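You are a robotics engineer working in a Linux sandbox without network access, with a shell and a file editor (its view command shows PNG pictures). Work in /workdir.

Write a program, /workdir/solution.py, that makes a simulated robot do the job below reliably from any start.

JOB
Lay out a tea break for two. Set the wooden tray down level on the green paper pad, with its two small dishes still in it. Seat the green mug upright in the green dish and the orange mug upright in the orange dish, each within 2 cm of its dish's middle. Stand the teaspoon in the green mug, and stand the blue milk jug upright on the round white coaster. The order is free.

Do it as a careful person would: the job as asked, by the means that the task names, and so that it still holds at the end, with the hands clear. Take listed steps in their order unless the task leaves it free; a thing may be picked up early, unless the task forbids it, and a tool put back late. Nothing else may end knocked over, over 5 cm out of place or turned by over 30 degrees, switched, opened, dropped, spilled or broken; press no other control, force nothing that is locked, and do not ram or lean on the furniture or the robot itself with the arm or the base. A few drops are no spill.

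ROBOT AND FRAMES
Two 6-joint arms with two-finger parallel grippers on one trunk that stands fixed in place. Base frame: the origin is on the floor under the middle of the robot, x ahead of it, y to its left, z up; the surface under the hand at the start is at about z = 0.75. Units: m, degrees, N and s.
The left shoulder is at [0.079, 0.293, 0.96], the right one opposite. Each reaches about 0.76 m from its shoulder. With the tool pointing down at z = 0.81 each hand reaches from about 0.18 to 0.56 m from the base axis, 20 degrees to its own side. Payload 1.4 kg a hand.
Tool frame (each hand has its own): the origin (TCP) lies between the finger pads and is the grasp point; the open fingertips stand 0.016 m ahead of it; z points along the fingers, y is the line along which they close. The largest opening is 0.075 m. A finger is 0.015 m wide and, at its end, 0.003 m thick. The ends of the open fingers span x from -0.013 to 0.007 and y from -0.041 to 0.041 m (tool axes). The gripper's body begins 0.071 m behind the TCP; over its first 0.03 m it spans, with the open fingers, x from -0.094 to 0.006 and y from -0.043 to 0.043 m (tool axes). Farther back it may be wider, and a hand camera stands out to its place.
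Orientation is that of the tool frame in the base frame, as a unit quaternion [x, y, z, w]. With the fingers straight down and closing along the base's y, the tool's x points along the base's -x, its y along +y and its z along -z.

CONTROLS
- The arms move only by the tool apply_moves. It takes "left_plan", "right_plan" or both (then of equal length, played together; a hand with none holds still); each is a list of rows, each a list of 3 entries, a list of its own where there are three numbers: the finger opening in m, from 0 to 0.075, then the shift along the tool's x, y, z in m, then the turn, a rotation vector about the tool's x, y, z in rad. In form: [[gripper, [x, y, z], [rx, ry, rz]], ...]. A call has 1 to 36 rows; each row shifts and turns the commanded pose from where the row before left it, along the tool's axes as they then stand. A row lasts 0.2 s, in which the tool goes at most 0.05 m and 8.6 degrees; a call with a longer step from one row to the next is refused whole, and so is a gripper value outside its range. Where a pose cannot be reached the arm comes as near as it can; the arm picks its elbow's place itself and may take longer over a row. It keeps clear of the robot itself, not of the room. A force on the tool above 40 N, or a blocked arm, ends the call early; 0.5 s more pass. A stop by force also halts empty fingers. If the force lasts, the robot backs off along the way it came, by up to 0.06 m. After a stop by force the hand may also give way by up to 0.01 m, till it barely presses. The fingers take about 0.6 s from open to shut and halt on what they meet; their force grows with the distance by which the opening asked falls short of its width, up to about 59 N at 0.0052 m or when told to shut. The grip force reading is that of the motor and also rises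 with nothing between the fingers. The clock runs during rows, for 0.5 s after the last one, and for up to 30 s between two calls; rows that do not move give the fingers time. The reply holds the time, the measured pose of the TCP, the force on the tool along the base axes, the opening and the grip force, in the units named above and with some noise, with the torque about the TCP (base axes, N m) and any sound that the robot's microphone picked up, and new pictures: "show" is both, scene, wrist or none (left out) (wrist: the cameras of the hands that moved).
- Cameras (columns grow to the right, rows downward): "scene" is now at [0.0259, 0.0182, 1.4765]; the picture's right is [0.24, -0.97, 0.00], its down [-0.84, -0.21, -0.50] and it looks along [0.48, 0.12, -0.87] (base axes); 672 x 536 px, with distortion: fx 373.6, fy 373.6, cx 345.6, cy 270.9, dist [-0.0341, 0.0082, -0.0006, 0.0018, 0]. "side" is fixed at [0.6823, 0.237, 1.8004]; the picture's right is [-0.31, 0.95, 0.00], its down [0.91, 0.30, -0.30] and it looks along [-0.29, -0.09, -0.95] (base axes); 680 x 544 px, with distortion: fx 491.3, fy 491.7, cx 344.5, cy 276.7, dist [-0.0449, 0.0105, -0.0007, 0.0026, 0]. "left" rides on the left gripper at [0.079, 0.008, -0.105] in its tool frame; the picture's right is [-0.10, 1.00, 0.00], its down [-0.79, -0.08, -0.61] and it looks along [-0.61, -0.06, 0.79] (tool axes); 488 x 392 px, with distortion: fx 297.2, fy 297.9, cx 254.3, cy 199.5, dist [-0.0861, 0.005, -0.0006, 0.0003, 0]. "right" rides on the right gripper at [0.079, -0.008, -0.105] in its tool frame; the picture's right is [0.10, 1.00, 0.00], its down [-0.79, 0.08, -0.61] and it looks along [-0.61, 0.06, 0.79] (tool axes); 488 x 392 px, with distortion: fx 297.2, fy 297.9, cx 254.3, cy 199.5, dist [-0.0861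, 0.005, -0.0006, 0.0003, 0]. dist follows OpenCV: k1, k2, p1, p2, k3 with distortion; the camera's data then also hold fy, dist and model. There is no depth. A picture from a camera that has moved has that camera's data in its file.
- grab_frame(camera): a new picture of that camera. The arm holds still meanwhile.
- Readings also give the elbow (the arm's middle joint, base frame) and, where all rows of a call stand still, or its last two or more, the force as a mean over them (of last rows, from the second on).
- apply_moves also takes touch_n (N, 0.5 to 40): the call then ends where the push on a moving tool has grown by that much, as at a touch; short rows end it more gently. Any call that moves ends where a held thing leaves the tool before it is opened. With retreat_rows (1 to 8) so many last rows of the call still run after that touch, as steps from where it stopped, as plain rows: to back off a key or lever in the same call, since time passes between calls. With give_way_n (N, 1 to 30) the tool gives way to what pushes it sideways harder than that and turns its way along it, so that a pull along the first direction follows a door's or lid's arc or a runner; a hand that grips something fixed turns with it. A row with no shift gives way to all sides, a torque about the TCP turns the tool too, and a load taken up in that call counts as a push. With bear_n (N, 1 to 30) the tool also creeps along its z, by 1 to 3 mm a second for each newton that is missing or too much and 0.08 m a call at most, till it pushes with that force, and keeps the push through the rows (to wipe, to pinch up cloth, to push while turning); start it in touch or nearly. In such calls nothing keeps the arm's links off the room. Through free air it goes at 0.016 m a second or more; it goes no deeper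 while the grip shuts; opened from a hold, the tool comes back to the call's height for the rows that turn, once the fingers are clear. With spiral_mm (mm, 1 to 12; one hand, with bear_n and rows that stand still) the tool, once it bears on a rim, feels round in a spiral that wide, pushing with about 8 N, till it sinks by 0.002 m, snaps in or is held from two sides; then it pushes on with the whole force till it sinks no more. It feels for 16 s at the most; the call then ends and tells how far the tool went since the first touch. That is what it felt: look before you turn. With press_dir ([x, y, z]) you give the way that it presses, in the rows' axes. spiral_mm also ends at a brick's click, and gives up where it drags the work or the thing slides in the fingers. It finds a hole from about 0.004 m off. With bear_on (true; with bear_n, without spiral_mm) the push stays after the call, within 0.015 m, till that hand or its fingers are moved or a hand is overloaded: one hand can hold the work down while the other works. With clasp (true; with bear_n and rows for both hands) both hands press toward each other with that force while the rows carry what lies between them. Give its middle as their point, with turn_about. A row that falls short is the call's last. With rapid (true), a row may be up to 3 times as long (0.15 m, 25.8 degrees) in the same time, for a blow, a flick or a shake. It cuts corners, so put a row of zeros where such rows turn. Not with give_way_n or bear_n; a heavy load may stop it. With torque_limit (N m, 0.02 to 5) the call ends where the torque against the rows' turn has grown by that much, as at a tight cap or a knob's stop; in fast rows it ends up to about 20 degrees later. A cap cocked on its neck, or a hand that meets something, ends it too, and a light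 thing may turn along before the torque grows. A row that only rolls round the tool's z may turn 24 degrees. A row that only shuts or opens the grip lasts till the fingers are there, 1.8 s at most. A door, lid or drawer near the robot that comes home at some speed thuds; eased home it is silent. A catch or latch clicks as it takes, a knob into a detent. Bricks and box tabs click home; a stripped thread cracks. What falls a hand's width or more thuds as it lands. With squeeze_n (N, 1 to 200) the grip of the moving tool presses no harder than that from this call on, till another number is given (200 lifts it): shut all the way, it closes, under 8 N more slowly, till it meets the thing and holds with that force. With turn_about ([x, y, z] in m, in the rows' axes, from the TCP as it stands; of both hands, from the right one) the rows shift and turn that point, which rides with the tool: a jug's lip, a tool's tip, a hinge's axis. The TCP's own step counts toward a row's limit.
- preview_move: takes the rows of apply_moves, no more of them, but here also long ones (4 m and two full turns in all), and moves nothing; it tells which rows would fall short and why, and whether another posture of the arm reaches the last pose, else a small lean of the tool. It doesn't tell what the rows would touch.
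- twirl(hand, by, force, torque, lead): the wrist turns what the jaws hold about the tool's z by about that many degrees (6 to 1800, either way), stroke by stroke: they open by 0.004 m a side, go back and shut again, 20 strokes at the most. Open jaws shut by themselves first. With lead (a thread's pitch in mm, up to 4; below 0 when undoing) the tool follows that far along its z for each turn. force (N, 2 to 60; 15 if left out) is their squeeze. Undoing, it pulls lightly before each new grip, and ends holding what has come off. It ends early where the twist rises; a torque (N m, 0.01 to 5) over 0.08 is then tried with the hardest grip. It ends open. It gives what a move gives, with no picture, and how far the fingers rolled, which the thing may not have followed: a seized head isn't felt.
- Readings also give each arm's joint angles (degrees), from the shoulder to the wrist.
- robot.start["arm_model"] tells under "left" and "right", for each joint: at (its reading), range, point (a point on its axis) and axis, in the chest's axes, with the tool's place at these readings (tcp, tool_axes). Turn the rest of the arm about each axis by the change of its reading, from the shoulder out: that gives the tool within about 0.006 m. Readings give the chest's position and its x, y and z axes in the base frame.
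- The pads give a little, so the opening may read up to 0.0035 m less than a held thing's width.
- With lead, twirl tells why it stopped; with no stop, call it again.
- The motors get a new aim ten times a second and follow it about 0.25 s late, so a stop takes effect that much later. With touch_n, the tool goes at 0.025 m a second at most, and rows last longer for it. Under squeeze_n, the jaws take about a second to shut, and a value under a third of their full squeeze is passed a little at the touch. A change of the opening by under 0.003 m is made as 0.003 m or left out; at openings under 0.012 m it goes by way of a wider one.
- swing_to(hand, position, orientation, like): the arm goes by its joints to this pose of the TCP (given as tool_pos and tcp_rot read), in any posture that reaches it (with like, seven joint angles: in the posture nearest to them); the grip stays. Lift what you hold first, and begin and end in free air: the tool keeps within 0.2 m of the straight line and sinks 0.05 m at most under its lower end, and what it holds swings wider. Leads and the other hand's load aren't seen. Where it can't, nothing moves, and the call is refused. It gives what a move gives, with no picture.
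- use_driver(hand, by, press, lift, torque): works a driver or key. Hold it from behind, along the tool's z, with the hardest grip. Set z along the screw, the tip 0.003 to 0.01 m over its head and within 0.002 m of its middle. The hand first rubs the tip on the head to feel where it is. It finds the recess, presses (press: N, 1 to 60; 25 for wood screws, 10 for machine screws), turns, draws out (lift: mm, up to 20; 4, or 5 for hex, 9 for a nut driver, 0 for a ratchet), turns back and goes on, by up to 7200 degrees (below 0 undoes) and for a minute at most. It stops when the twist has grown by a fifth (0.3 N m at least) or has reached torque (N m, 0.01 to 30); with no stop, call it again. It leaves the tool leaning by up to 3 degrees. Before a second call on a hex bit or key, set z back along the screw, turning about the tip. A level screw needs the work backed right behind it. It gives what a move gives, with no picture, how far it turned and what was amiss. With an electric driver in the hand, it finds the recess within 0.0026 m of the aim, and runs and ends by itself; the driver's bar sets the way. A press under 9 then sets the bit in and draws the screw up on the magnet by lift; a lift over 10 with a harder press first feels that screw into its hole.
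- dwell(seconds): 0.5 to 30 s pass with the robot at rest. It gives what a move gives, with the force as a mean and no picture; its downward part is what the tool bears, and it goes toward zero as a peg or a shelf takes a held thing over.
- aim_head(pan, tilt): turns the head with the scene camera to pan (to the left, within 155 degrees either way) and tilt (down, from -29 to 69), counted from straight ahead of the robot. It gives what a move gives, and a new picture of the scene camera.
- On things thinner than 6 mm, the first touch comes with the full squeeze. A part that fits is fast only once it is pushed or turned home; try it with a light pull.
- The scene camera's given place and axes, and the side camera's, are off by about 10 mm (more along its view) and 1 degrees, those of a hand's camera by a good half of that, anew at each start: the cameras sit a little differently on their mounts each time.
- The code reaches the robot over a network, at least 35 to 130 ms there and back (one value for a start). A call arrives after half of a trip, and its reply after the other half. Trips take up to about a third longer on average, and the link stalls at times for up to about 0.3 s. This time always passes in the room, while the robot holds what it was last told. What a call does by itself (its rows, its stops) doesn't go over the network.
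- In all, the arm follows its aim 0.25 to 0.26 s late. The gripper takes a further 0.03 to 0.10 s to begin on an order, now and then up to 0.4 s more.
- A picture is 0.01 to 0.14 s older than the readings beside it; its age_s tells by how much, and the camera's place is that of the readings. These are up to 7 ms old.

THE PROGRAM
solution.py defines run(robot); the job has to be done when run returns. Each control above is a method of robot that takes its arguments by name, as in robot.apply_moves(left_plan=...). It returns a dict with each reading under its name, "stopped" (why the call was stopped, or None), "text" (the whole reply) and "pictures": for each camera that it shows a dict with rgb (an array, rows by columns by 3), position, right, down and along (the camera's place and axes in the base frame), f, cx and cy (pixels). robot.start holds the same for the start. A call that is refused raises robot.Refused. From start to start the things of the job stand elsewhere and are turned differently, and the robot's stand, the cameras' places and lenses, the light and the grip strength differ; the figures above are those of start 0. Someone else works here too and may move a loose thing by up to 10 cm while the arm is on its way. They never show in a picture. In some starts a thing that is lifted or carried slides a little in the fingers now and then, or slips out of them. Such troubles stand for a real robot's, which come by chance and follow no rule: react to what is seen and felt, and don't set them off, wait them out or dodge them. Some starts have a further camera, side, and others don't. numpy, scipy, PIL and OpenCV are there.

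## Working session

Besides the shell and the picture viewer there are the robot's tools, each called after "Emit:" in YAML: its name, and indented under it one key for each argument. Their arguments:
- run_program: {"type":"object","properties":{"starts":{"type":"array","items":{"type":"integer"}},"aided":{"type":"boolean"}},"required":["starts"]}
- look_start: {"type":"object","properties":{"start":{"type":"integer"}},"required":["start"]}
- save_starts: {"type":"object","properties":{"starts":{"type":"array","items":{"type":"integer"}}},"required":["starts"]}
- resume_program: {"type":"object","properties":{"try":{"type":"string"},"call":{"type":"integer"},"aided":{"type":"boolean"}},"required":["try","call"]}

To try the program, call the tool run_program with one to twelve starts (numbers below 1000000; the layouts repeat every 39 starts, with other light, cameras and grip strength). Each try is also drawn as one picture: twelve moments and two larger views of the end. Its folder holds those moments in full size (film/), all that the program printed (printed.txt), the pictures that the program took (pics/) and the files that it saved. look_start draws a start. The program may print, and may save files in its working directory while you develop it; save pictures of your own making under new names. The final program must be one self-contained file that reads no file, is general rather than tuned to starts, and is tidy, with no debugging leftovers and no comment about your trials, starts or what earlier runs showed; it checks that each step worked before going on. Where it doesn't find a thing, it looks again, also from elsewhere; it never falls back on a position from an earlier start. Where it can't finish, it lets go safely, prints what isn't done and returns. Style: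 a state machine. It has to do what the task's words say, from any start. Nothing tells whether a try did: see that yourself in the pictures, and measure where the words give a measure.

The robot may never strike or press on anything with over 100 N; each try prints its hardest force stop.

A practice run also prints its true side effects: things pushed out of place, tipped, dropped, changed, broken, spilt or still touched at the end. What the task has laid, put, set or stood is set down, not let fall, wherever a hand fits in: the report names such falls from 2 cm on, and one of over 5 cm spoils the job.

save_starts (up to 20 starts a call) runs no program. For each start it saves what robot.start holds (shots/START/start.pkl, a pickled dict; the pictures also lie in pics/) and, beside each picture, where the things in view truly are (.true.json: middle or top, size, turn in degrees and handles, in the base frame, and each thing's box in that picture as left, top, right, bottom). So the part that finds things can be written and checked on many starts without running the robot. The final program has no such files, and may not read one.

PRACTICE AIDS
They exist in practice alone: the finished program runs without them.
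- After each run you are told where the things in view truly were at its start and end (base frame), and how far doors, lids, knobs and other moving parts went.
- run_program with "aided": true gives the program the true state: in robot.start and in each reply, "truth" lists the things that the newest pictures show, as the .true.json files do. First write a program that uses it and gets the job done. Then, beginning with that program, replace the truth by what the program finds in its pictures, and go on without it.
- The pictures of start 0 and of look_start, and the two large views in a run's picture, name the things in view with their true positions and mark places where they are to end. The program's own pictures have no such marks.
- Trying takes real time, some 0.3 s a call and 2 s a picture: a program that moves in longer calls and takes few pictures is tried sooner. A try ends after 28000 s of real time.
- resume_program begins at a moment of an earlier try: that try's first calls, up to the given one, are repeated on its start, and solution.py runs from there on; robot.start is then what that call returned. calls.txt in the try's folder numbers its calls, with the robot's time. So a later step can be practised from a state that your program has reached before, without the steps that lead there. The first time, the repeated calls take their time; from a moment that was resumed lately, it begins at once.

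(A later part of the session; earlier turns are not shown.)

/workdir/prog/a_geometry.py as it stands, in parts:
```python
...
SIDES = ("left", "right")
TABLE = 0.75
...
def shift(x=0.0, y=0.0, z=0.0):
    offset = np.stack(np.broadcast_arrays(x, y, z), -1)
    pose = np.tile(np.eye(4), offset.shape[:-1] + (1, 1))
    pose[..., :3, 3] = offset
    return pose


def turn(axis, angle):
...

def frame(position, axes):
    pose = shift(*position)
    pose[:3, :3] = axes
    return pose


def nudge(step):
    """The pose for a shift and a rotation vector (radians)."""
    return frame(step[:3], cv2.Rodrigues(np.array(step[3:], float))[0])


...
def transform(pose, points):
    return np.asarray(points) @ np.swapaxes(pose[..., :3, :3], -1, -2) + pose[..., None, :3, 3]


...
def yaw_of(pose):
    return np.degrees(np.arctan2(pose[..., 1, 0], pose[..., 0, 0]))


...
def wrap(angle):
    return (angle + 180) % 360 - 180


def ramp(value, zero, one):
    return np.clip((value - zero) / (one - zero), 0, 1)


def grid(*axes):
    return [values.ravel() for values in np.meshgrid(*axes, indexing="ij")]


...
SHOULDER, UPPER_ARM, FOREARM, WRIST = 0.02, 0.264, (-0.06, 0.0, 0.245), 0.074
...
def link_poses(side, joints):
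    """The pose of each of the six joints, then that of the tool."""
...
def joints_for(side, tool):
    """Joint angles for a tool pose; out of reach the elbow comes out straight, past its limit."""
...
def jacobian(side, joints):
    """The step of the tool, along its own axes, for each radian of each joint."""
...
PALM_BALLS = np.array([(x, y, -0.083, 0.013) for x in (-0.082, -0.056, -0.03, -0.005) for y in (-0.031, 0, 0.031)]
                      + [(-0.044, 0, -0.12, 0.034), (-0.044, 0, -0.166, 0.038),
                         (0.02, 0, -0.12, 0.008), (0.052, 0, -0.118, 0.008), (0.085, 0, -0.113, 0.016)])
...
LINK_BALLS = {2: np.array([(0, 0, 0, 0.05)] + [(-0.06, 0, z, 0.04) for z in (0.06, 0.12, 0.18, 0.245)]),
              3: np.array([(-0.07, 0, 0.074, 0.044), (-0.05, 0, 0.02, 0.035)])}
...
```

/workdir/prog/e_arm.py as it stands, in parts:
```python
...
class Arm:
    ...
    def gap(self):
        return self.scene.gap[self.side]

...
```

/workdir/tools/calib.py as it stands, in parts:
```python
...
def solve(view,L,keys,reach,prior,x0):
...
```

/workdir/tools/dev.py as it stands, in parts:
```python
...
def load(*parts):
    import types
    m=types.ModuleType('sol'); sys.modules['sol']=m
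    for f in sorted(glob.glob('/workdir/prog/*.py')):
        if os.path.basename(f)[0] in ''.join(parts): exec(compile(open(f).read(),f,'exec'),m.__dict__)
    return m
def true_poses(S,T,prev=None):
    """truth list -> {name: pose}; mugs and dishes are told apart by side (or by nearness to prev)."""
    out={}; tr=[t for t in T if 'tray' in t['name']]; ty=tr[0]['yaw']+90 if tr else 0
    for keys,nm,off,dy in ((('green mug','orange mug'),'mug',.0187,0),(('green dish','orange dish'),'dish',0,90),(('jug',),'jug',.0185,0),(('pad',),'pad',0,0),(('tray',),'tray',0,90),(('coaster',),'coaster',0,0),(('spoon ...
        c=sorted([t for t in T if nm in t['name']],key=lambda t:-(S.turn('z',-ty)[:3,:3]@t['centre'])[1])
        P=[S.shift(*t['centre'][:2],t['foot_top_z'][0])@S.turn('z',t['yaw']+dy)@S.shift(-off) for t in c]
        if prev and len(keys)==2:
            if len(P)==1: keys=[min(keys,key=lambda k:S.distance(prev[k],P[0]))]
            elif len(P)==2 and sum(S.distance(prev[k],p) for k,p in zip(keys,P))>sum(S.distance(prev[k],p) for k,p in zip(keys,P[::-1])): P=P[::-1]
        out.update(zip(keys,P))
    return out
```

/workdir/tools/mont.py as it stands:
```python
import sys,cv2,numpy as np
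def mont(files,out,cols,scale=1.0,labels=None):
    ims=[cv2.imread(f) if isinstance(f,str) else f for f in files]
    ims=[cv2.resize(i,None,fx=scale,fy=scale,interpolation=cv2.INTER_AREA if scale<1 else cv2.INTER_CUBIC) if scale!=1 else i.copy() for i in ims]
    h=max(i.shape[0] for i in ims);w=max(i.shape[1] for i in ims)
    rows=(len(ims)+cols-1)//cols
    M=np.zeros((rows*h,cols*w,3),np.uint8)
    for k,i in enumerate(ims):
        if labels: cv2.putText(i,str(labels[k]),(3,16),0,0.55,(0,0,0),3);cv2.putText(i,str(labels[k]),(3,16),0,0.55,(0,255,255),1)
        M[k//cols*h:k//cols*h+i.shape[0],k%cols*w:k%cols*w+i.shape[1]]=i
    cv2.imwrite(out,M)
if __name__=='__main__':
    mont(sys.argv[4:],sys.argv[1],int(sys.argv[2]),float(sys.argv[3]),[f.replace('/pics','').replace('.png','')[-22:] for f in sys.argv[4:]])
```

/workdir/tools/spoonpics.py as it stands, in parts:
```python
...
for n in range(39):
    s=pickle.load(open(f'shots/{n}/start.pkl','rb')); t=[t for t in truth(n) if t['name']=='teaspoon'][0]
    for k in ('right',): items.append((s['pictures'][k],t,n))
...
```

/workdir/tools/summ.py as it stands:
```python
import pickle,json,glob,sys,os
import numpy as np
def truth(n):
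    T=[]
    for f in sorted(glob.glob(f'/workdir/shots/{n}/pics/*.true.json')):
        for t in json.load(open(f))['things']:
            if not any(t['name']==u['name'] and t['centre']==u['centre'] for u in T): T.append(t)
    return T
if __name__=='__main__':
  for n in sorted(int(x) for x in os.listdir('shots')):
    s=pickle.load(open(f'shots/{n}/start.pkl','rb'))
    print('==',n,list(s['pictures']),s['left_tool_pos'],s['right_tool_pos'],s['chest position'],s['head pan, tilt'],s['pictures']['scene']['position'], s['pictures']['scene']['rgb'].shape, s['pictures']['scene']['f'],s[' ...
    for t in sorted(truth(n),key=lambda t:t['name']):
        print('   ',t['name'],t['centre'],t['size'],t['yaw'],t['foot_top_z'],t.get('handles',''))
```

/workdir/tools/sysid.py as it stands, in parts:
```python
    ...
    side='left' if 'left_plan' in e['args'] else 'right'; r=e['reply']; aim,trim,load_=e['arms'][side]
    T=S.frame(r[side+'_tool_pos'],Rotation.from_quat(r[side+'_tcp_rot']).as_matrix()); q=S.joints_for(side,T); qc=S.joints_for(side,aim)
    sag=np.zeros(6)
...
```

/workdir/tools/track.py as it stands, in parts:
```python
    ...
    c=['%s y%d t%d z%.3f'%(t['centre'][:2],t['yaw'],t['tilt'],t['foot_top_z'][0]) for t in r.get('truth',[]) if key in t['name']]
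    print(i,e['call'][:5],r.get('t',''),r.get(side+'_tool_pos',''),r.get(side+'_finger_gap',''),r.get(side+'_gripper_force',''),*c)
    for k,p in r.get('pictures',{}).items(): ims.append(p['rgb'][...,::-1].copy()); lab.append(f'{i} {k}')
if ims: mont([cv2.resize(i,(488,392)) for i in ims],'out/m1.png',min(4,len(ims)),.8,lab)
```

View /workdir/out/m1.png

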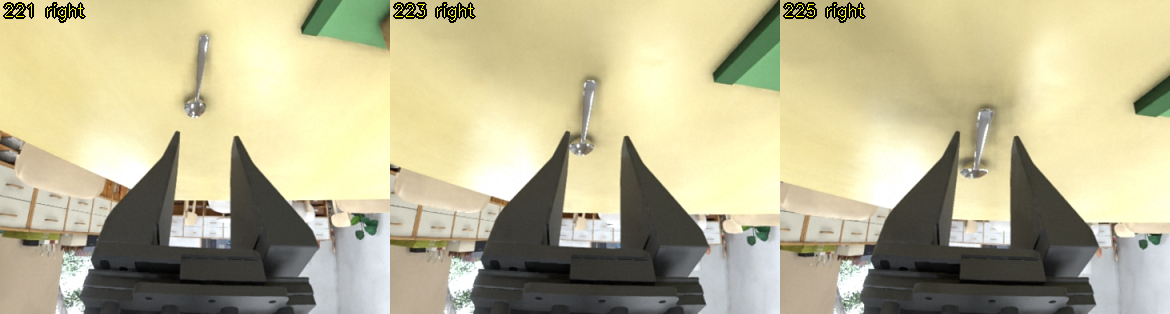

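```bash
cd /workdir/prog && cat > b_things.py <<'E'
# ---------------------------------------------------------------- the things

def ring(radius, z, count=40):
    angles = np.arange(count) * 2 * np.pi / count
    return np.c_[radius * np.cos(angles), radius * np.sin(angles), np.full(count, z)]


def lathe(*profile, count=40):
    return np.vstack([ring(radius, z, count) for radius, z in profile])


def oblong(half_x, half_y, z, count=12):
    corners = np.array([(-1, -1), (1, -1), (1, 1), (-1, 1), (-1, -1)]) * (half_x, half_y)
    flat = np.vstack([np.linspace(a, b, count, endpoint=False) for a, b in zip(corners, corners[1:])])
    return np.c_[flat, np.full(len(flat), z)]


def tube(sections):
    """Convex pieces that join each cross-section to the next."""
    return [np.vstack(pair) for pair in zip(sections, sections[1:])]


def handle_sections(x, z, reach, rise, thick, wide):
    around = np.arange(8) * np.pi / 4
    return np.array([np.c_[x + (reach + thick * np.cos(around)) * np.cos(angle), wide * np.sin(around),
                           z + (rise + thick * np.cos(around)) * np.sin(angle)]
                     for angle in np.radians(np.linspace(-105, 110, 9))])


@dataclass
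class Probe:
    """Points of a thing at which a picture must show a paint."""
    paint: str
    points: np.ndarray
    beside: np.ndarray = None   # for each point, one just off the thing that must look different
    facing: np.ndarray = None   # for each point, the side from which it can be seen


@dataclass
class Shape:
    """A kind of thing. Its origin is at its foot; a handle points along x, the spoon's stem against it."""
    parts: list    # (paint, convex pieces), in the order in which they cover each other
    probes: list   # the first of them does not depend on how the thing is turned
    solids: list   # rounded blocks to keep clear of: x, half length, half width, rounding, bottom, top
    level: int     # things of a higher level stand on those of a lower one
    yaws: range
    weight: float = 0.0


MUG_HEIGHT, MUG_RADIUS, MUG_FLOOR = 0.095, 0.039, 0.008
PAD_HEIGHT, COASTER_HEIGHT, TRAY_FLOOR, DISH_SEAT = 0.007, 0.005, 0.005, 0.0175
TRAY_HALF, PAD_HALF = np.array([0.085, 0.1]), np.array([0.106, 0.1405])
SPOON_TIP, SPOON_END = 0.022, -0.118
ROUND = range(1)


def mug_shape(paint):
    grip = handle_sections(0.0448, 0.057, 0.027, 0.0285, 0.0045, 0.007)
    wall, mouth = lathe((0.036, 0.008), (0.037, 0.045), (0.038, 0.085), count=20), lathe((0.033, 0.095), (0.02, 0.095), count=12)
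    return Shape([(paint, [lathe((0.0328, 0), (0.0373, 0.005), (0.0395, 0.0965))] + tube(grip)), ("mouth", [ring(0.038, 0.0965)])],
                 [Probe(paint, wall, facing=wall * (1, 1, 0)), Probe("mouth", mouth, facing=mouth * (0, 0, 1)),
                  Probe(paint + " mug", np.repeat(grip[1:-1].mean(1), 2, 0))],
                 [(0, 0, 0, MUG_RADIUS, 0, MUG_HEIGHT), (0.055, 0.015, 0, 0.007, 0.025, 0.09)], 3, range(0, 360, 10), 3.2)


def jug_shape():
    grip = handle_sections(0.04, 0.065, 0.032, 0.027, 0.004, 0.006)
    spout = [(-0.038, y, 0.1005) for y in (-0.003, 0.003)]
    body = [lathe((0.0247, 0), (0.0325, 0.02), (0.0371, 0.038), (0.0345, 0.055), (0.0297, 0.074)),
            lathe((0.0297, 0.074), (0.028, 0.085)), np.vstack([lathe((0.028, 0.085), (0.0303, 0.1005)), spout])]
    return Shape([("blue", body + tube(grip))],
                 [Probe("blue", lathe((0.022, 0.004), (0.033, 0.038), (0.026, 0.097), count=16)),
                  Probe("blue", np.repeat(np.vstack([grip[1:-1].mean(1), [(-0.034, 0, 0.099)]]), 2, 0))],
                 [(0, 0, 0, 0.037, 0, 0.062), (0, 0, 0, 0.03, 0.062, 0.1), (-0.03, 0.004, 0, 0.005, 0.085, 0.1),
                  (0.05, 0.02, 0, 0.006, 0.034, 0.096)], 3, range(0, 360, 10), 3.0)


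def spoon_shape():
    bowl = np.vstack([ring(1, 0.0105) * (SPOON_TIP, 0.0145, 1), ring(1, 0.002) * (0.011, 0.007, 1)])
    x, half, z = np.transpose([(SPOON_END, 0.004, 0.002), (-0.098, 0.0048, 0.008), (-0.073, 0.0035, 0.012),
                               (-0.043, 0.002, 0.013), (-0.021, 0.002, 0.0105)])
    stem = tube([np.array([(x[i], y, z[i] + dz) for y in (-half[i], half[i]) for dz in (-0.001, 0.001)]) for i in range(len(x))])
    along = np.linspace(SPOON_END + 0.006, -0.03, 20)
    spine = np.c_[along, 0 * along, np.interp(along, x, z)]
    return Shape([("steel", [bowl] + stem)],
                 [Probe("steel", ring(0.008, 0.01, 16), ring(0.03, 0.01, 16)),
                  Probe("steel", spine, spine + np.outer((-1) ** np.arange(len(spine)), (0, 0.013, 0)))],
                 [(-0.056, 0.056, 0, 0.006, 0, 0.014), (0, 0.007, 0, 0.015, 0, 0.012)], 2, range(0, 360, 2), 0.3)


def tray_shape():
    out = np.sign(oblong(1, 1, 0)) * (abs(oblong(1, 1, 0)) == 1)
    foot, top = oblong(*TRAY_HALF, 0), oblong(*TRAY_HALF, 0.03)
    return Shape([("wood", [np.vstack([oblong(0.083, 0.099, z) for z in (0, 0.029)])])],
                 [Probe("tray", lathe((0.075, 0.025), (0.04, 0.02), count=16)),
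                  Probe("wood", foot - 0.005 * out + (0, 0, 0.003), foot + 0.008 * out, out + (0, 0, 0.2)),
                  Probe("wood", top - 0.006 * out - (0, 0, 0.002), top + 0.007 * out, (0, 0, 0.2) - out)],
                 [(0, *TRAY_HALF, 0, 0, 0.03)], 1, range(-90, 90, 5), 4.2)


def dish_shape(paint):
    return Shape([(paint, [lathe((0.019, 0), (0.045, 0.0185))])], [Probe(paint, ring(0.038, 0.017), ring(0.053, 0.018))],
                 [(0, 0, 0, 0.036, 0, 0.011), (0, 0, 0, 0.045, 0.011, 0.018)], 2, ROUND)


SHAPES = {
    "jug": jug_shape(),
    "green mug": mug_shape("green"),
    "orange mug": mug_shape("orange"),
    "green dish": dish_shape("mint"),
    "orange dish": dish_shape("peach"),
    "tray": tray_shape(),
    "pad": Shape([("paper", [oblong(*PAD_HALF + 0.001, PAD_HEIGHT)])],
                 [Probe("paper", ring(0.098, PAD_HEIGHT, 24)),
                  Probe("paper", oblong(*PAD_HALF - 0.011, PAD_HEIGHT), oblong(*PAD_HALF + 0.011, PAD_HEIGHT))],
                 [(0, *PAD_HALF, 0, 0, PAD_HEIGHT)], 0, range(-90, 90, 4)),
    "coaster": Shape([("white", [ring(0.047, COASTER_HEIGHT)])],
                     [Probe("white", ring(0.04, COASTER_HEIGHT), ring(0.056, COASTER_HEIGHT))],
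                     [(0, 0, 0, 0.047, 0, COASTER_HEIGHT)], 0, ROUND),
    "spoon": spoon_shape(),
}
DISHES = {"green mug": "green dish", "orange mug": "orange dish"}


def skin_balls(name):
    """Points spread over the outside of a thing, as balls without a radius."""
    points = np.vstack([piece for _, pieces in SHAPES[name].parts for piece in pieces])
    chosen = [points[0]]
    while len(chosen) < 30:
        chosen.append(points[np.linalg.norm(points[:, None] - chosen, axis=2).min(1).argmax()])
    return np.c_[chosen, np.zeros(len(chosen))]


SKINS = {name: skin_balls(name) for name in SHAPES}


def finger_pieces(gap):
    sections = [np.array([(x, y, z) for x in (0.0054, back) for y in (0, thick)]) + (0, gap / 2 + 0.0004, 0)
                for z, back, thick in ((0.016, -0.008, 0.003), (-0.009, -0.024, 0.0067), (-0.03, -0.038, 0.0156),
                                       (-0.05, -0.052, 0.0243), (-0.071, -0.066, 0.0233))]
    return [piece * (1, side, 1) for piece in tube(sections) for side in (1, -1)]


def palm_pieces(gap):
    return [np.vstack([oblong(half_x, half_y, z) + (x, y, 0) for z in (-0.1, front)])
            for x, y, half_x, half_y, front in ((-0.029, 0, 0.041, gap / 2 + 0.03, -0.065), (-0.046, 0.005, 0.044, 0.065, -0.068))]


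def arm_pieces(side, joints, gap):
    """Convex pieces that cover an arm as seen from afar."""
    links = link_poses(side, joints)
    corners = np.transpose(grid(*[(-1, 1)] * 3)) * 0.85
    upper_arm = np.array([(0, 0, z, 0.05) for z in np.linspace(0, UPPER_ARM, 5)])
    groups = [(links[1], upper_arm), (links[2], LINK_BALLS[2]), (links[3], LINK_BALLS[3]),
              (links[-1], PALM_BALLS[:-3]), (links[-1], PALM_BALLS[-3:])]
    return ([transform(pose, (balls[:, None, :3] + corners * balls[:, None, 3:]).reshape(-1, 3)) for pose, balls in groups]
            + [transform(links[-1], piece) for piece in finger_pieces(gap) + palm_pieces(gap)[:1]])


E
cat > c_scene.py <<'E'
# ---------------------------------------------------------------- seeing

# Each paint as log red over green, log blue over green and log brightness, all relative to the table top.
PAINTS = {"table": (0, 0, 0), "paper": (-0.42, -0.03, -0.14), "green": (-0.62, -0.4, -0.8), "orange": (0.54, -0.8, -0.8),
          "mint": (-0.48, -0.1, -0.28), "peach": (0.34, -0.15, -0.3), "blue": (-0.62, 0.87, -1.0),
          "white": (-0.09, 0.34, 0.19), "wood": (0.1, 0, -0.33), "mouth": (-0.05, 0.26, -0.3),
          "steel": (-0.02, 0.3, -0.4), "dark": (-0.08, 0.3, -1.5)}


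def contrast_axis(paint, behind=PAINTS["table"]):
    """Weights that turn the difference between two paints into 1, trusting hue more than brightness."""
    change = np.subtract(paint, behind)
    weighted = change * (1, 0.6, 0.15)
    return weighted / np.maximum((weighted * change).sum(-1, keepdims=True), 1e-3)


class View:
    """A picture, with maps of how well each pixel suits each paint."""

    def __init__(self, picture):
        self.rgb = picture["rgb"].astype(np.float32)
        self.size = np.array(self.rgb.shape[1::-1])
        self.focal = np.array([picture["f"], picture.get("fy", picture["f"])])
        self.centre = np.array([picture["cx"], picture["cy"]])
        self.distortion = picture.get("dist", np.zeros(5))
        axes = Rotation.from_matrix(np.transpose([picture[key] for key in ("right", "down", "along")]))
        self.given_pose = frame(picture["position"], axes.as_matrix())
        red, green, blue = np.moveaxis(np.log(cv2.GaussianBlur(self.rgb, (0, 0), 0.7) + 6), 2, 0)
        u, v, light = red - green - 0.09, blue - green + 0.35, green - 5.3
        self.colour = np.dstack([u, v, light])
        greenish, reddish = ramp(u, -0.15, -0.3) * ramp(v, 0.4, 0.25), ramp(u, 0.16, 0.28)
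        grey = ramp(v, 0.08, 0.18) * ramp(abs(u + 0.04), 0.24, 0.16)
        self.maps = {"paper": greenish, "mint": greenish, "green": greenish, "peach": reddish, "orange": reddish,
                     "blue": ramp(v - u, 0.6, 0.9) * ramp(v, 0.35, 0.5), "white": grey * ramp(light, -0.7, -0.4),
                     "mouth": grey * ramp(light, -2.2, -1.7), "steel": ramp(v, 0.02, 0.14) * ramp(abs(u), 0.3, 0.2),
                     "wood": ramp(u, -0.08, 0) * ramp(u, 0.42, 0.3), "dark": ramp(light, -0.4, -0.8)}
        self.maps["tray"] = np.maximum(np.maximum(greenish, reddish), self.maps["wood"] * ramp(u - 0.3 * light, 0.05, 0.15))
        for paint in ("green", "orange"):
            self.maps[paint + " mug"] = np.maximum(self.maps[paint], self.maps["mouth"])

    def pixels(self, points):
        x, y = np.moveaxis(points[..., :2] / np.maximum(points[..., 2:], 1e-3), -1, 0)
        k1, k2, p1, p2 = self.distortion[:4]
        r2 = np.minimum(x * x + y * y, 2.0)
        k = 1 + k1 * r2 + k2 * r2 * r2
        return np.stack([x * k + 2 * p1 * x * y + p2 * (r2 + 2 * x * x),
                         y * k + 2 * p2 * x * y + p1 * (r2 + 2 * y * y)], -1) * self.focal + self.centre

    def inside(self, pixels, border=1):
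        return ((pixels > border) & (pixels < self.size - 1 - border)).all(-1)

    def sample(self, image, pixels):
        return cv2.remap(image, pixels.astype(np.float32), None, cv2.INTER_LINEAR, borderMode=cv2.BORDER_REPLICATE)

    def match(self, probes, poses, hidden):
        """For poses in the camera's frame: how well the probes suit the picture, and what share of them is in sight."""
        found, in_sight, total = np.zeros((3, len(poses)))
        for probe in probes:
            points = transform(poses, probe.points)
            pixels = self.pixels(points)
            weight = np.ones(points.shape[:2])
            if probe.facing is not None:
                facing = probe.facing @ np.swapaxes(poses[:, :3, :3], 1, 2)
                cosine = -(facing * points).sum(2) / np.linalg.norm(facing, axis=2) / np.linalg.norm(points, axis=2)
                weight = ramp(cosine, 0.03, 0.2)
            seen = weight * self.inside(pixels) * (points[..., 2] > 0.03) * (self.sample(hidden, pixels) == 0)
            suits = self.sample(self.maps[probe.paint], pixels)
            if probe.beside is not None:
                beside = self.pixels(transform(poses, probe.beside))
                seen *= self.inside(beside) * (self.sample(hidden, beside) == 0)
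                change = self.sample(self.colour, pixels) - self.sample(self.colour, beside)
                suits = suits * ramp(change @ contrast_axis(PAINTS[probe.paint]), 0.05, 0.35)
            found += (seen * suits).sum(1)
            in_sight += seen.sum(1)
            total += weight.sum(1)
        return found / np.maximum(in_sight, 1e-6), in_sight / np.maximum(total, 1e-6)

    def outline(self, piece):
        """The corners of a convex piece's outline, in the camera's frame, or None if it is out of sight."""
        piece = piece[piece[:, 2] > 0.02]
        flat = (piece[:, :2] / piece[:, 2:]).astype(np.float32)
        if len(piece) < 3 or (flat.min(0) > 1.5).any() or (flat.max(0) < -1.5).any():
            return None
        corners = cv2.convexHull(flat, returnPoints=False)[:, 0]
        return piece[np.r_[corners, corners[0]]] if len(corners) > 2 else None

    def trace(self, layers, spacing=4):
        """Draws layers (owner, paint, pieces) back to front and samples the outlines that stay in sight."""
        index = np.zeros(self.rgb.shape[:2], np.uint8)
        samples = [np.zeros((0, 6))]
        for number, (_, paint, pieces) in enumerate(layers, 1):
            for corners in filter(lambda corners: corners is not None, map(self.outline, pieces)):
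                pixels = np.clip(self.pixels(corners), -3000, 3000)
                cv2.fillPoly(index, [np.round(pixels * 8).astype(np.int32)], number, shift=3)
                if paint:
                    sides = np.diff(pixels, axis=0)
                    lengths = np.hypot(*sides.T) + 1e-9
                    ends = np.r_[0, np.cumsum(lengths)]
                    way = np.arange(spacing / 2, ends[-1], spacing)
                    k = np.searchsorted(ends, way) - 1
                    share = ((way - ends[k]) / lengths[k])[:, None]
                    share = share * corners[k, 2:] / (share * corners[k, 2:] + (1 - share) * corners[k + 1, 2:])
                    samples.append(np.c_[np.full(len(k), number), corners[k] + (corners[k + 1] - corners[k]) * share,
                                         sides[k, ::-1] * (1, -1) / lengths[k, None]])
        samples = np.vstack(samples)
        samples = samples[self.inside(self.pixels(samples[:, 1:4]), 5)]
        layer, points, normals = samples[:, 0].astype(int), samples[:, 1:4], samples[:, 4:]
        pixels = self.pixels(points)
        deep, within, behind, far = (index[tuple(np.round(pixels + off * normals).astype(int).T[::-1])] for off in (-3, -1, 2.5, 4.5))
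        free = (within == layer) & (deep <= layer) & (behind < layer) & (far < layer)
        return index, layer[free], behind[free], points[free], normals[free]

    def edges(self, paint, behind, pixels, normals, reach):
        """Looks across one outline for a paint's edge: how many pixels out it lies, and how sure that is."""
        def across(image, offsets):
            return self.sample(image, pixels[:, None] + normals[:, None] * offsets[..., None])

        wide = np.arange(-reach - 4, reach + 5.0)[None]
        level = (across(self.colour, wide) * contrast_axis(PAINTS[paint], behind)[:, None]).sum(2)
        step = cv2.filter2D(level, -1, np.array([[0.2, 0.4, 0.4, 0, -0.4, -0.4, -0.2]]))
        suits = across(self.maps[paint], wide)
        peak = (step[:, 4:-4] >= step[:, 3:-5]) & (step[:, 4:-4] >= step[:, 5:-3])
        sure = peak * ramp(step[:, 4:-4], 0.05, 0.55) * np.maximum(suits[:, 3:-5], suits[:, 2:-6])
        offsets, rows, expected, slack = wide[0, 4:-4], np.arange(len(pixels)), 0, reach
        if reach > 5:
            shifts = np.transpose(grid(*[np.linspace(-reach, reach, 25)] * 2))
            shifts = shifts[np.hypot(*shifts.T) <= reach]
            slack = 2 + reach / 8
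            spread = cv2.dilate(sure, np.ones((1, 1 + 2 * int(slack / 2)), np.uint8))
            votes = spread[rows, np.round(shifts @ normals.T).astype(int) + reach].sum(1)
            expected = normals @ shifts[np.argmax(votes * (1 - 0.3 * (shifts ** 2).sum(1) / reach ** 2)), :, None]
        nearness = np.exp(-0.7 * ((offsets - expected) / slack) ** 2) * np.ones_like(sure)
        best = np.argmax(sure * nearness, 1)
        fine = offsets[best, None] + np.arange(-3, 3.1, 0.5)
        strip = across(self.rgb, fine)
        slope = -(np.diff(strip, axis=1) * (strip[:, :3].mean(1) - strip[:, -3:].mean(1))[:, None]).sum(2)
        slope = np.maximum(slope, 0) ** 2 + 1e-6
        sure = sure[rows, best] * (nearness[rows, best] > 0.1)
        return (slope * (fine[:, 1:] - 0.25)).sum(1) / slope.sum(1), sure * (sure > 0.2)


def spread(shifts, turns):
    """Standard deviations of a step, from millimetres and degrees."""
    return np.r_[np.broadcast_to(shifts, 3) / 1000, np.radians(np.broadcast_to(turns, 3))]


CAMERA_ERROR, MOUNT_ERROR = spread((8, 8, 14), 0.9), spread((3, 3, 6), 0.5)
JOINT_ERROR, FLEX = np.radians((0.5, 0.5, 0.6, 1.5, 1.5, 3.0)), spread(1.5, 0.7)
STANDING, IN_HAND = spread((12, 12, 0.5), (0.3, 0.3, 12)), spread(4, 5)
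DRIFT, SLIDE = spread((1, 1, 0.1), (0.05, 0.05, 1)), spread(1.5, 2)
FOUND, IN_SIGHT = 0.62, 0.3


class Scene:
    """Where things, hands and cameras truly are: a tree of poses, each with a Kalman filtered correction.

    A hand's pose is its reading, corrected for constant errors of the joints and for a flex that
    changes with the posture. Every picture is fitted with all of these at once.
    """

    def __init__(self, start):
        nodes = [*SHAPES, *SIDES, *(side + " joints" for side in SIDES), *(name + " camera" for name in (*SIDES, "scene", "side"))]
        self.slot = {node: slice(6 * i, 6 * i + 6) for i, node in enumerate(nodes)}
        self.mean, self.covariance = np.zeros(6 * len(nodes)), np.eye(6 * len(nodes))
        self.parent, self.base, self.lever, self.joints, self.gap = {}, {}, {}, {}, {}
        self.missing = set(SHAPES)
        for side in SIDES:
            self.reset(side + " joints", None, np.eye(4), JOINT_ERROR)
            self.reset(side, side + " joints", np.eye(4), FLEX)
        self.read(start)
        for side in SIDES:
            mount = np.linalg.inv(self.reading(side)) @ View(start["pictures"][side]).given_pose
            self.reset(side + " camera", side, mount, MOUNT_ERROR)
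        for camera in ("scene", "side"):
            self.reset(camera + " camera", None, np.eye(4), CAMERA_ERROR)

    def reset(self, node, parent, pose, deviation):
        slot = self.slot[node]
        self.parent[node], self.base[node], self.mean[slot] = parent, pose, 0
        self.covariance[slot], self.covariance[:, slot] = 0, 0
        self.covariance[slot, slot] = np.diag(deviation ** 2)

    def loosen(self, node, deviation):
        self.covariance[self.slot[node], self.slot[node]] += np.diag(deviation ** 2)

    def read(self, reply):
        for side in SIDES:
            reading = frame(reply[side + "_tool_pos"], Rotation.from_quat(reply[side + "_tcp_rot"]).as_matrix())
            joints = joints_for(side, reading)
            kept = np.exp(-np.linalg.norm(joints - self.joints.get(side, joints)) / 80)
            slot = self.slot[side]
            self.mean[slot] *= kept
            self.covariance[slot] *= kept
            self.covariance[:, slot] *= kept
            self.loosen(side, FLEX * np.sqrt(1 - kept ** 2))
            self.base[side + " joints"], self.lever[side + " joints"] = reading, jacobian(side, joints)
            self.joints[side], self.gap[side] = joints, reply[side + "_finger_gap"]

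    def reading(self, side):
        return self.base[side + " joints"]

    def local(self, node):
        return self.base[node] @ nudge(self.lever.get(node, np.eye(6)) @ self.mean[self.slot[node]])

    def pose(self, node):
        return self.pose(self.parent[node]) @ self.local(node) if self.parent[node] else self.local(node)

    def chain(self, node):
        return [node] + self.chain(self.parent[node]) if node else []

    def known(self):
        return [name for name in SHAPES if name in self.base]

    def held(self, name):
        return any(node in SIDES for node in self.chain(name))

    def attach(self, name, side, pose):
        self.reset(name, side, pose, IN_HAND)

    def put(self, name, pose, deviation=STANDING):
        carrier = "tray" if name in DISHES.values() and "tray" in self.base else None
        self.reset(name, carrier, np.linalg.inv(self.pose(carrier)) @ pose if carrier else pose, deviation)

    def floor_under(self, name, x, y):
        """The height at which a thing would stand at these places."""
        floor = np.full(np.shape(x), TABLE + TRAY_FLOOR * (name in DISHES.values()))
        for support, half, rise in (("pad", PAD_HALF, PAD_HEIGHT), ("coaster", 0.035, COASTER_HEIGHT), ("tray", TRAY_HALF, TRAY_FLOOR),
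                                    ("green dish", 0.025, DISH_SEAT), ("orange dish", 0.025, DISH_SEAT)):
            if support in self.base and SHAPES[support].level < SHAPES[name].level:
                pose = self.pose(support)
                over = (abs((np.stack([x, y], -1) - pose[:2, 3]) @ pose[:2, :2]) < half).all(-1)
                floor = np.where(over, np.maximum(floor, pose[2, 3] + rise), floor)
        return floor

    def layers(self, camera, names):
        """What the camera should see, back to front. Layers without a paint only hide others."""
        eye = self.pose(camera + " camera")
        into = np.linalg.inv(eye)

        def order(name):
            return SHAPES[name].level + 5 * self.held(name), -np.hypot(*(self.pose(name) - eye)[:2, 3])

        layers = [(name, paint, [transform(into @ self.pose(name), piece) for piece in pieces])
                  for name in sorted(names, key=order) for paint, pieces in SHAPES[name].parts]
        for side in SIDES:
            hand = into @ self.pose(side)
            if side == camera:
                empty = self.gap[side] > 0.02 and side not in [self.parent[name] for name in self.known()]
                layers.append((side, "dark" if empty else None, [transform(hand, piece) for piece in finger_pieces(self.gap[side])]))
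                layers.append((side, None, [transform(hand, piece) for piece in palm_pieces(self.gap[side])]))
            else:
                layers.append((side, None, [transform(into, piece) for piece in arm_pieces(side, self.joints[side], self.gap[side])]))
        return layers

    def sensitivity(self, view, camera, owner, points, normals):
        """How far outline points move along their normals, in pixels, with each entry of the state."""
        across = normals * view.focal / points[:, 2:]
        push = np.c_[across, -(across * points[:, :2]).sum(1) / points[:, 2]]
        into = np.linalg.inv(self.pose(camera + " camera"))
        rows = np.zeros((len(points), len(self.mean)))
        for sign, chain in ((1, self.chain(owner)), (-1, self.chain(camera + " camera"))):
            for node in chain:
                pose = into @ self.pose(node)
                local = np.c_[push @ pose[:3, :3], np.cross(points - pose[:3, 3], push) @ pose[:3, :3]]
                rows[:, self.slot[node]] += sign * local @ self.lever.get(node, np.eye(6))
        return rows

    def fit(self, view, camera, names):
        """Moves the estimate until the outlines lie on the picture's edges. Returns the new covariance."""
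        prior, information = self.mean.copy(), np.linalg.inv(self.covariance)
        total = information
        for narrowing in (1, 0.6, 0.3, 0.15, 0, 0):
            layers = self.layers(camera, names)
            _, layer, behind, points, normals = view.trace(layers)
            backdrop = np.array([PAINTS["table"]] + [PAINTS[paint or "table"] for _, paint, _ in layers])
            found = []
            for number in np.unique(layer):
                (owner, paint, _), own = layers[number - 1], layer == number
                rows = self.sensitivity(view, camera, owner, points[own], normals[own])
                doubt = np.sqrt(((rows @ self.covariance) * rows).sum(1).max())
                reach = max(3, int(narrowing * min(4 + 2.5 * doubt, 50)))
                offsets, sure = view.edges(paint, backdrop[behind[own]], view.pixels(points[own]), normals[own], reach)
                found.append((rows, offsets, sure / max(2, own.sum() / 15), np.full(own.sum(), reach)))
            if not found:
                break
            rows, offsets, weights, reaches = map(np.concatenate, zip(*found))
            step = np.zeros(len(prior))
            for tolerance in (1, 0.5, 0.3, 0.2):
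                trust = weights / (1 + ((offsets - rows @ step) / np.maximum(tolerance * reaches, 1.2)) ** 2) ** 2
                total = information + rows.T @ (rows * trust[:, None])
                step = np.linalg.solve(total, rows.T @ (trust * offsets) - information @ (self.mean - prior))
            self.mean = self.mean + step
        return np.linalg.inv(total)

    def hidden_from(self, view, camera, name, others):
        """The pixels in which the arms or other things may cover a thing."""
        layers = self.layers(camera, [other for other in others if other != name and SHAPES[other].level >= SHAPES[name].level
                                      and not {name, other} == set(DISHES.values())])
        return (view.trace([(owner, None, pieces) for owner, _, pieces in layers])[0] > 0).astype(np.uint8)

    def search(self, view, camera, name, hidden):
        """The pose, anywhere within the arms' surroundings, at which a standing thing suits the picture best."""
        shape, into = SHAPES[name], np.linalg.inv(self.pose(camera + " camera"))
        x, y = grid(np.arange(0.08, 0.96, 0.005), np.arange(-0.75, 0.75, 0.005))
        near = np.hypot(x - 0.06, abs(y) - 0.3) < 0.92
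        poses = shift(x, y, self.floor_under(name, x, y))[near]
        steady = [probe for probe in shape.probes if probe is shape.probes[0] or probe.paint == "mouth"]
        poses = poses[np.argsort(-self.ranks(view, steady, into @ poses, hidden))[:300]]
        poses = (poses[:, None] @ turn("z", np.array(shape.yaws))).reshape(-1, 4, 4)
        return poses[self.ranks(view, shape.probes, into @ poses, hidden).argmax()]

    @staticmethod
    def ranks(view, probes, poses, hidden):
        results = [view.match(probes, part, hidden) for part in np.array_split(poses, 1 + len(poses) // 4000)]
        score, share = map(np.concatenate, zip(*results))
        return 0.3 + (score - 0.3) * np.sqrt(share)

    def judge(self, view, camera, name, others, pose=None):
        """True if the picture shows the thing at a pose, False if it shows that it is not there, None if it cannot tell."""
        pose = np.linalg.inv(self.pose(camera + " camera")) @ (self.pose(name) if pose is None else pose)
        score, share = view.match(SHAPES[name].probes, pose[None], self.hidden_from(view, camera, name, others))
        return None if share[0] < IN_SIGHT else bool(score[0] > FOUND)

    def observe(self, picture, camera, wanted=()):
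        """Updates the estimate from a picture, and searches it for wanted things that are not where they were.

        Returns the names of the things that it shows.
        """
        view = View(picture)
        if camera not in SIDES:
            self.base[camera + " camera"] = view.given_pose
        for name in self.known():
            self.loosen(name, SLIDE if self.parent[name] in SIDES else DRIFT)
        prior = self.mean.copy()
        names = [name for name in self.known() if name not in self.missing]
        covariance = self.fit(view, camera, names)
        verdicts = {name: self.judge(view, camera, name, names) for name in names}
        gone = [name for name in names if verdicts[name] is False]
        sought = [name for name in SHAPES if name in wanted and not verdicts.get(name) and not (name in self.base and self.held(name))]
        if gone or sought:
            names = [name for name in names if name not in gone]
            self.mean = prior.copy()
            self.fit(view, camera, names)
            finds = {}
            for name in sought:
                pose = self.search(view, camera, name, self.hidden_from(view, camera, name, names))
                if self.judge(view, camera, name, names, pose):
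                    self.put(name, pose)
                    prior[self.slot[name]] = 0
                    names = list({*names, name})
            self.mean = prior
            for name in DISHES.values():
                if name in self.base and "tray" in self.base and self.parent[name] is None:
                    self.put(name, self.pose(name))
            covariance = self.fit(view, camera, names)
            verdicts = {name: self.judge(view, camera, name, names) for name in names}
        self.covariance = covariance
        shown = {name for name in names if verdicts[name]}
        self.missing = (self.missing | set(gone) & set(wanted)) - shown
        return shown


E
cd .. && sed -i "s/(('spoon',),'teaspoon',0,0)/(('spoon',),'teaspoon',-.048,0)/" tools/dev.py && cat >> tools/dev.py <<'E'
def draw(S,sc,pic,camera,scale=1,names=None):
    v=S.View(pic); im=cv2.resize(pic['rgb'][...,::-1].copy(),None,fx=scale,fy=scale,interpolation=cv2.INTER_CUBIC)
    L=sc.layers(camera,names or sc.known()); idx,layer,behind,X,n=v.trace(L,3)
    for a,l in zip(v.pixels(X),layer):
        cv2.circle(im,tuple(np.round((a+.5)*scale-.5).astype(int)),0 if scale<1.5 else 1,(0,0,255) if L[l-1][0] in sc.missing else (255,0,255),-1)
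    return im
def errs(S,sc,W):
    out={}
    for k in sc.known():
        if k in W:
            T=sc.pose(k); dy=S.wrap(S.yaw_of(T)-S.yaw_of(W[k]))
            if k in('tray','pad'): dy=(dy+90)%180-90
            if 'dish' in k or k=='coaster': dy=0
            out[k]=np.r_[(T-W[k])[:3,3]*1000,dy]
    return out
E
cat > tools/testfind.py <<'E'
from dev import *
S=load('abc')
cam=sys.argv[1]; ims=[]; lab=[]; SC={k:[] for k in S.SHAPES}
for n in (map(int,sys.argv[2:]) if sys.argv[2:] else range(39)):
    st=pickle.load(open(f'shots/{n}/start.pkl','rb')); sc=S.Scene(st); W=true_poses(S,truth(n)); t0=time.time()
    pic=st['pictures'][cam]; shown=sc.observe(pic,cam,S.SHAPES); E=errs(S,sc,W); v=S.View(pic)
    med=np.median([e[:2] for e in E.values()],0); bad=[]
    # camera fitted to the true poses
    ref=S.Scene(st); ref.base[cam+' camera']=v.given_pose
    for k in S.SHAPES: ref.put(k,W[k],S.spread(.1,.1))
    ref.fit(v,cam,list(S.SHAPES))
    for k in S.SHAPES:
        s,sh=v.match(S.SHAPES[k].probes,(np.linalg.inv(ref.pose(cam+' camera'))@W[k])[None],ref.hidden_from(v,cam,k,S.SHAPES))
        if sh[0]>.5: SC[k].append(s[0])
        if k not in shown:
            if sh[0]>.4: bad.append('MISS %s (%.2f,%.2f)'%(k,s[0],sh[0]))
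        elif np.hypot(*(E[k][:2]-med))>14 or abs(E[k][3])>12: bad.append('%s %s (%.2f,%.2f)'%(k,np.round(E[k]-[*med,0,0]),s[0],sh[0]))
    if bad: print(n,'%.1fs'%(time.time()-t0),*bad,flush=True); ims.append(draw(S,sc,pic,cam)); lab.append(n)
for k in SC: print(k,np.round(np.percentile(SC[k],[0,10,50]),2) if SC[k] else '',len(SC[k]))
if ims: mont(ims[:9],'out/m1.png',3,1,lab[:9])
E
python3 tools/testfind.py scene
```

```text
0 5.1s green mug [-306. -402.    0.   90.] (0.97,0.03) MISS tray (0.97,0.80)
1 5.2s green mug [-318. -317.    0.   90.] (0.72,0.26) orange mug [-333.  112.    0. -101.] (0.90,1.00) MISS orange dish (0.36,1.00) MISS tray (0.90,0.80) MISS spoon (0.77,0.64)
2 5.0s green mug [-365. -219.    0.   89.] (0.83,1.00) MISS orange mug (0.94,0.79) orange dish [-238. -338.   -0.    0.] (0.68,1.00) MISS tray (0.99,0.80) MISS spoon (0.89,0.56)
3 4.8s green mug [-220. -392.    0.  110.] (0.84,0.23) orange mug [-161.  433.    0.  130.] (0.97,0.48) green dish [150.  -1.   0.   0.] (0.99,1.00) orange dish [-148. -341.    0.    0.] (0.62,1.00) tray [-409.  748.   -0.    9.] (1.00,0.79) pad [148.   1.   0.  -0.] (0.98,1.00) coaster [155.   1.  -0.   0.] (1.00,1.00) spoon [155. -10.  -0. 122.] (0.64,1.00)
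4 4.7s green mug [-297. -110.    0.   90.] (0.95,1.00) orange mug [-189.  539.    0.  109.] (0.08,0.02) MISS tray (0.97,0.80) spoon [-113.   -1.    0.  140.] (0.00,0.00)
5 5.2s green mug [-218. -233.    0.   90.] (0.80,0.53) orange mug [-390.  195.    0.  160.] (0.93,1.00) MISS tray (0.91,0.72)
6 5.0s green mug [-141. -425.    0.   90.] (0.82,0.52) orange mug [-115.  164.    0.  110.] (0.93,1.00) green dish [117.   0.  -0.   0.] (1.00,1.00) MISS orange dish (0.39,1.00) tray [-409.  576.    0.  -16.] (0.96,0.80) pad [115.   1.  -0.  -0.] (0.99,0.94) spoon [118.  -0.  -0.  -2.] (0.97,1.00)
7 4.9s jug [  3.   3.  -0. 142.] (0.76,0.55) orange mug [-361.  306.    0.  139.] (0.92,0.81) MISS tray (1.00,0.79)
8 4.6s jug [ 34.  21.  -0. 172.] (0.61,0.38) MISS green mug (0.76,0.60) orange mug [-319.  369.    0.  139.] (0.85,0.76) MISS tray (0.93,0.80) spoon [-126. -192.   -0.  -52.] (0.37,0.83)
9 4.8s green mug [-389.  -59.    0.  135.] (0.94,1.00) orange mug [-117.  370.    0. -156.] (0.91,1.00) MISS tray (0.77,0.62) MISS spoon (0.94,0.61)
10 4.6s green mug [-267. -346.    0.   90.] (0.55,0.32) orange mug [-212.  381.    0.  110.] (0.80,0.70) green dish [101.  -1.   0.   0.] (0.97,1.00) orange dish [130. -11.   0.   0.] (0.27,1.00) tray [-268.   34.    0.   21.] (0.91,0.80) pad [99.  1. -0.  0.] (0.97,1.00) coaster [104.   1.  -0.   0.] (1.00,1.00) spoon [ -99.  -85.   -0. -120.] (0.00,0.00)
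11 5.1s green mug [ -73. -550.    0.  169.] (0.00,0.00) orange mug [-137.  -53.   -0.  162.] (0.94,1.00) MISS tray (0.84,0.79)
12 5.1s green mug [-247. -105.    0.  110.] (0.85,1.00) orange mug [-270.  576.    0.  140.] (0.00,0.00)
13 4.9s green mug [-265. -454.    0.   90.] (0.91,0.17) orange mug [-232.  298.    0.  141.] (0.93,1.00) MISS tray (0.95,0.80) coaster [-231. -733.   -0.    0.] (0.00,0.00)
14 5.0s jug [109.   4.  -0.  96.] (0.85,0.73) green mug [-144. -195.    0.  104.] (0.95,1.00) orange mug [-270.  292.    0.  141.] (0.91,0.70) green dish [110.  -4.  -0.   0.] (1.00,1.00) orange dish [-102. -126.   -0.    0.] (0.67,1.00) MISS tray (0.99,0.80) pad [102.  -5.   0.   1.] (1.00,1.00) coaster [113.   4.  -0.   0.] (1.00,0.88)
15 4.9s jug [ 165.   10.   -0. -176.] (0.79,0.89) green mug [-151. -292.    0.   90.] (0.66,0.86) orange mug [-58. 399.   0. -20.] (0.92,0.20) green dish [161.   0.   1.   0.] (1.00,1.00) MISS orange dish (0.32,1.00) tray [-354. -610.    0.  -40.] (0.86,0.80) pad [160.  -2.  -0.   0.] (1.00,1.00) coaster [161.   5.   0.   0.] (1.00,1.00)
16 4.9s green mug [-224. -203.    0.   90.] (0.75,1.00) orange mug [-329.  123.    0. -120.] (0.91,1.00) green dish [28. -1.  1.  0.] (1.00,1.00) orange dish [11. -9.  1.  0.] (0.49,1.00) MISS tray (0.97,0.79) pad [29.  3. -0. -1.] (1.00,0.86) coaster [38.  1. -0.  0.] (1.00,1.00) MISS spoon (0.68,0.53)
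17 4.7s jug [ 13.  10.  -0. -30.] (0.60,0.50) green mug [-324. -305.    0.   89.] (0.81,0.78) orange mug [-296.  349.    0.  140.] (0.93,0.92) orange dish [-290. -227.   -0.    0.] (0.58,1.00) tray [-449. -297.   -0.    5.] (0.95,0.79)
18 5.1s jug [19.  1. -0. 59.] (0.78,0.73) green mug [-304. -287.    0.  110.] (0.87,0.89) orange mug [-318.  302.    0.   40.] (0.90,0.46) MISS tray (0.99,0.80) spoon [-174.  656.    0. -171.] (1.00,0.03)
19 4.7s orange mug [-360.  333.    0.  141.] (0.89,0.47) green dish [62.  3. -0.  0.] (1.00,1.00) orange dish [ -61. -254.   -0.    0.] (0.70,1.00) MISS tray (0.99,0.79) pad [61. -1. -0.  1.] (1.00,1.00) spoon [63.  1. -0.  1.] (0.77,1.00)
20 4.9s green mug [-394. -110.    0.   89.] (0.90,1.00) orange mug [-116.  449.    0.  160.] (0.94,0.79) MISS tray (1.00,0.57)
21 5.2s green mug [  17. -151.    0.   90.] (0.97,1.00) orange mug [-17. 193.   0. 110.] (0.91,1.00) green dish [226.   1.  -0.   0.] (1.00,1.00) MISS orange dish (0.50,1.00) MISS tray (0.77,0.80) pad [223.  -1.  -0.   0.] (1.00,0.86) coaster [ -91. -518.   -0.    0.] (0.47,1.00) spoon [ -36.  125.    5. -128.] (0.86,0.44)
22 4.8s green mug [-285. -449.    0.   91.] (0.87,0.40) orange mug [-267.  219.    0.  119.] (0.94,0.95) MISS tray (0.96,0.80) MISS spoon (0.88,0.78)
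23 4.8s green mug [-403. -245.    0.   89.] (0.94,1.00) orange mug [-307.  361.    0. -110.] (0.91,0.47) MISS tray (1.00,0.80) spoon [-144.  881.    0.    6.] (0.00,0.00)
24 5.0s green mug [-133. -164.    0.   90.] (0.88,1.00) orange mug [-203.  446.    0.  -71.] (0.92,0.46) orange dish [-284. -279.   -0.    0.] (0.69,1.00) MISS tray (0.89,0.79) spoon [  2.  -7.  -0. 166.] (0.49,0.86)
25 4.9s jug [ -1.   5.  -0. 127.] (0.93,0.73) green mug [-189. -159.    0.  115.] (0.93,1.00) orange mug [-223.  195.    0.  -49.] (0.94,1.00) MISS orange dish (0.56,1.00) MISS tray (0.87,0.80)
26 5.1s jug [  9.   2.  -0. 112.] (0.70,1.00) MISS green mug (0.79,0.52) orange mug [-237.  154.    0.  130.] (0.93,1.00) MISS orange dish (0.61,1.00) MISS tray (1.00,0.80) spoon [ 74. 677.  -0. -73.] (0.11,0.03)
27 4.9s green mug [-495. -279.    0.   92.] (0.80,0.52) orange mug [-303.  175.    0. -111.] (0.96,1.00) MISS orange dish (0.46,1.00) MISS tray (1.00,0.80)
28 4.6s green mug [-262. -389.    0.   91.] (0.91,0.81) MISS tray (1.00,0.80)
29 4.6s MISS green mug (0.90,1.00) orange mug [-256.  537.    0.  160.] (0.96,0.21) MISS tray (0.96,0.47)
30 4.9s jug [  8.  -0.  -0. -59.] (0.74,1.00) green mug [-291.  -26.    0.  165.] (0.78,1.00) orange mug [-89. 332.   0.  35.] (0.90,0.49) MISS tray (0.97,0.69) MISS spoon (0.85,0.72)
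31 4.8s jug [  8.   3.  -0. 119.] (0.88,0.72) green mug [-247. -200.    0.   91.] (0.90,1.00) orange mug [-285.  345.    0. -100.] (0.92,0.72) MISS tray (0.98,0.80)
32 5.2s jug [  9.   9.  -0. 108.] (0.71,0.98) green mug [-145. -159.    0.  103.] (0.75,1.00) MISS orange mug (0.90,0.59) MISS tray (0.97,0.58) pad [52.  1.  0. -1.] (0.66,0.83) spoon [-144.  783.    0.  -25.] (0.00,0.00)
33 4.8s jug [ 1.  2. -0. 24.] (0.80,1.00) green mug [-282.  -62.    0.   90.] (0.84,1.00) orange mug [-266.  380.    0.  131.] (0.88,0.50) MISS orange dish (0.56,1.00) MISS tray (0.92,0.79)
34 4.6s jug [ 1.  4. -0. 86.] (0.85,1.00) green mug [-299.   25.    0. -165.] (0.94,1.00) orange mug [-26. 435.   0. -56.] (0.00,0.00) MISS tray (0.99,0.57) MISS spoon (0.54,0.56)
35 4.7s jug [ 57.   4.  -0. 116.] (0.75,1.00) green mug [ -85. -179.    0.  118.] (0.83,1.00) orange mug [-137.  546.    0.  159.] (0.80,0.03) green dish [53. -1. -0.  0.] (1.00,0.75) MISS tray (0.99,0.45) pad [51. -2. -0.  0.] (0.92,0.83) coaster [57.  1. -0.  0.] (1.00,1.00) spoon [ -51.  278.    7. -132.] (0.00,0.00)
36 4.6s jug [ 87.  -0.  -0. 135.] (0.72,1.00) green mug [-233. -184.    0.   91.] (0.87,1.00) orange mug [-323.  458.    0.  150.] (0.00,0.00) green dish [87. -2.  0.  0.] (1.00,0.68) tray [-363. -244.    0.   24.] (0.70,0.40) pad [84.  0. -0. -1.] (0.97,0.54) coaster [85.  0.  0.  0.] (1.00,1.00) spoon [-84. 721.  -0.   6.] (0.00,0.00)
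37 4.6s green mug [-110. -325.    0.  100.] (0.82,0.40) orange mug [-151.  271.    0.  -50.] (0.89,0.82) green dish [110.   1.   0.   0.] (0.98,1.00) MISS orange dish (0.53,1.00) MISS tray (0.98,0.79) pad [110.  -3.  -0.   1.] (1.00,1.00) spoon [170.  48.  -0.   4.] (0.06,0.25)
38 4.8s jug [   6.   11.    0. -166.] (0.81,0.41) green mug [-358. -173.    0.   90.] (0.93,1.00) orange mug [-394.  377.    0.  140.] (0.98,0.54) MISS tray (1.00,0.80) coaster [-239. -125.   -0.    0.] (0.92,0.53)
jug [0.7  0.72 0.85] 20
green mug [0.66 0.75 0.87] 29
orange mug [0.8  0.89 0.93] 25
green dish [0.96 0.98 1.  ] 39
orange dish [0.27 0.41 0.68] 34
tray [0.77 0.87 0.97] 35
pad [0.66 0.96 1.  ] 39
coaster [0.47 1.   1.  ] 32
spoon [0.37 0.56 0.89] 23
```

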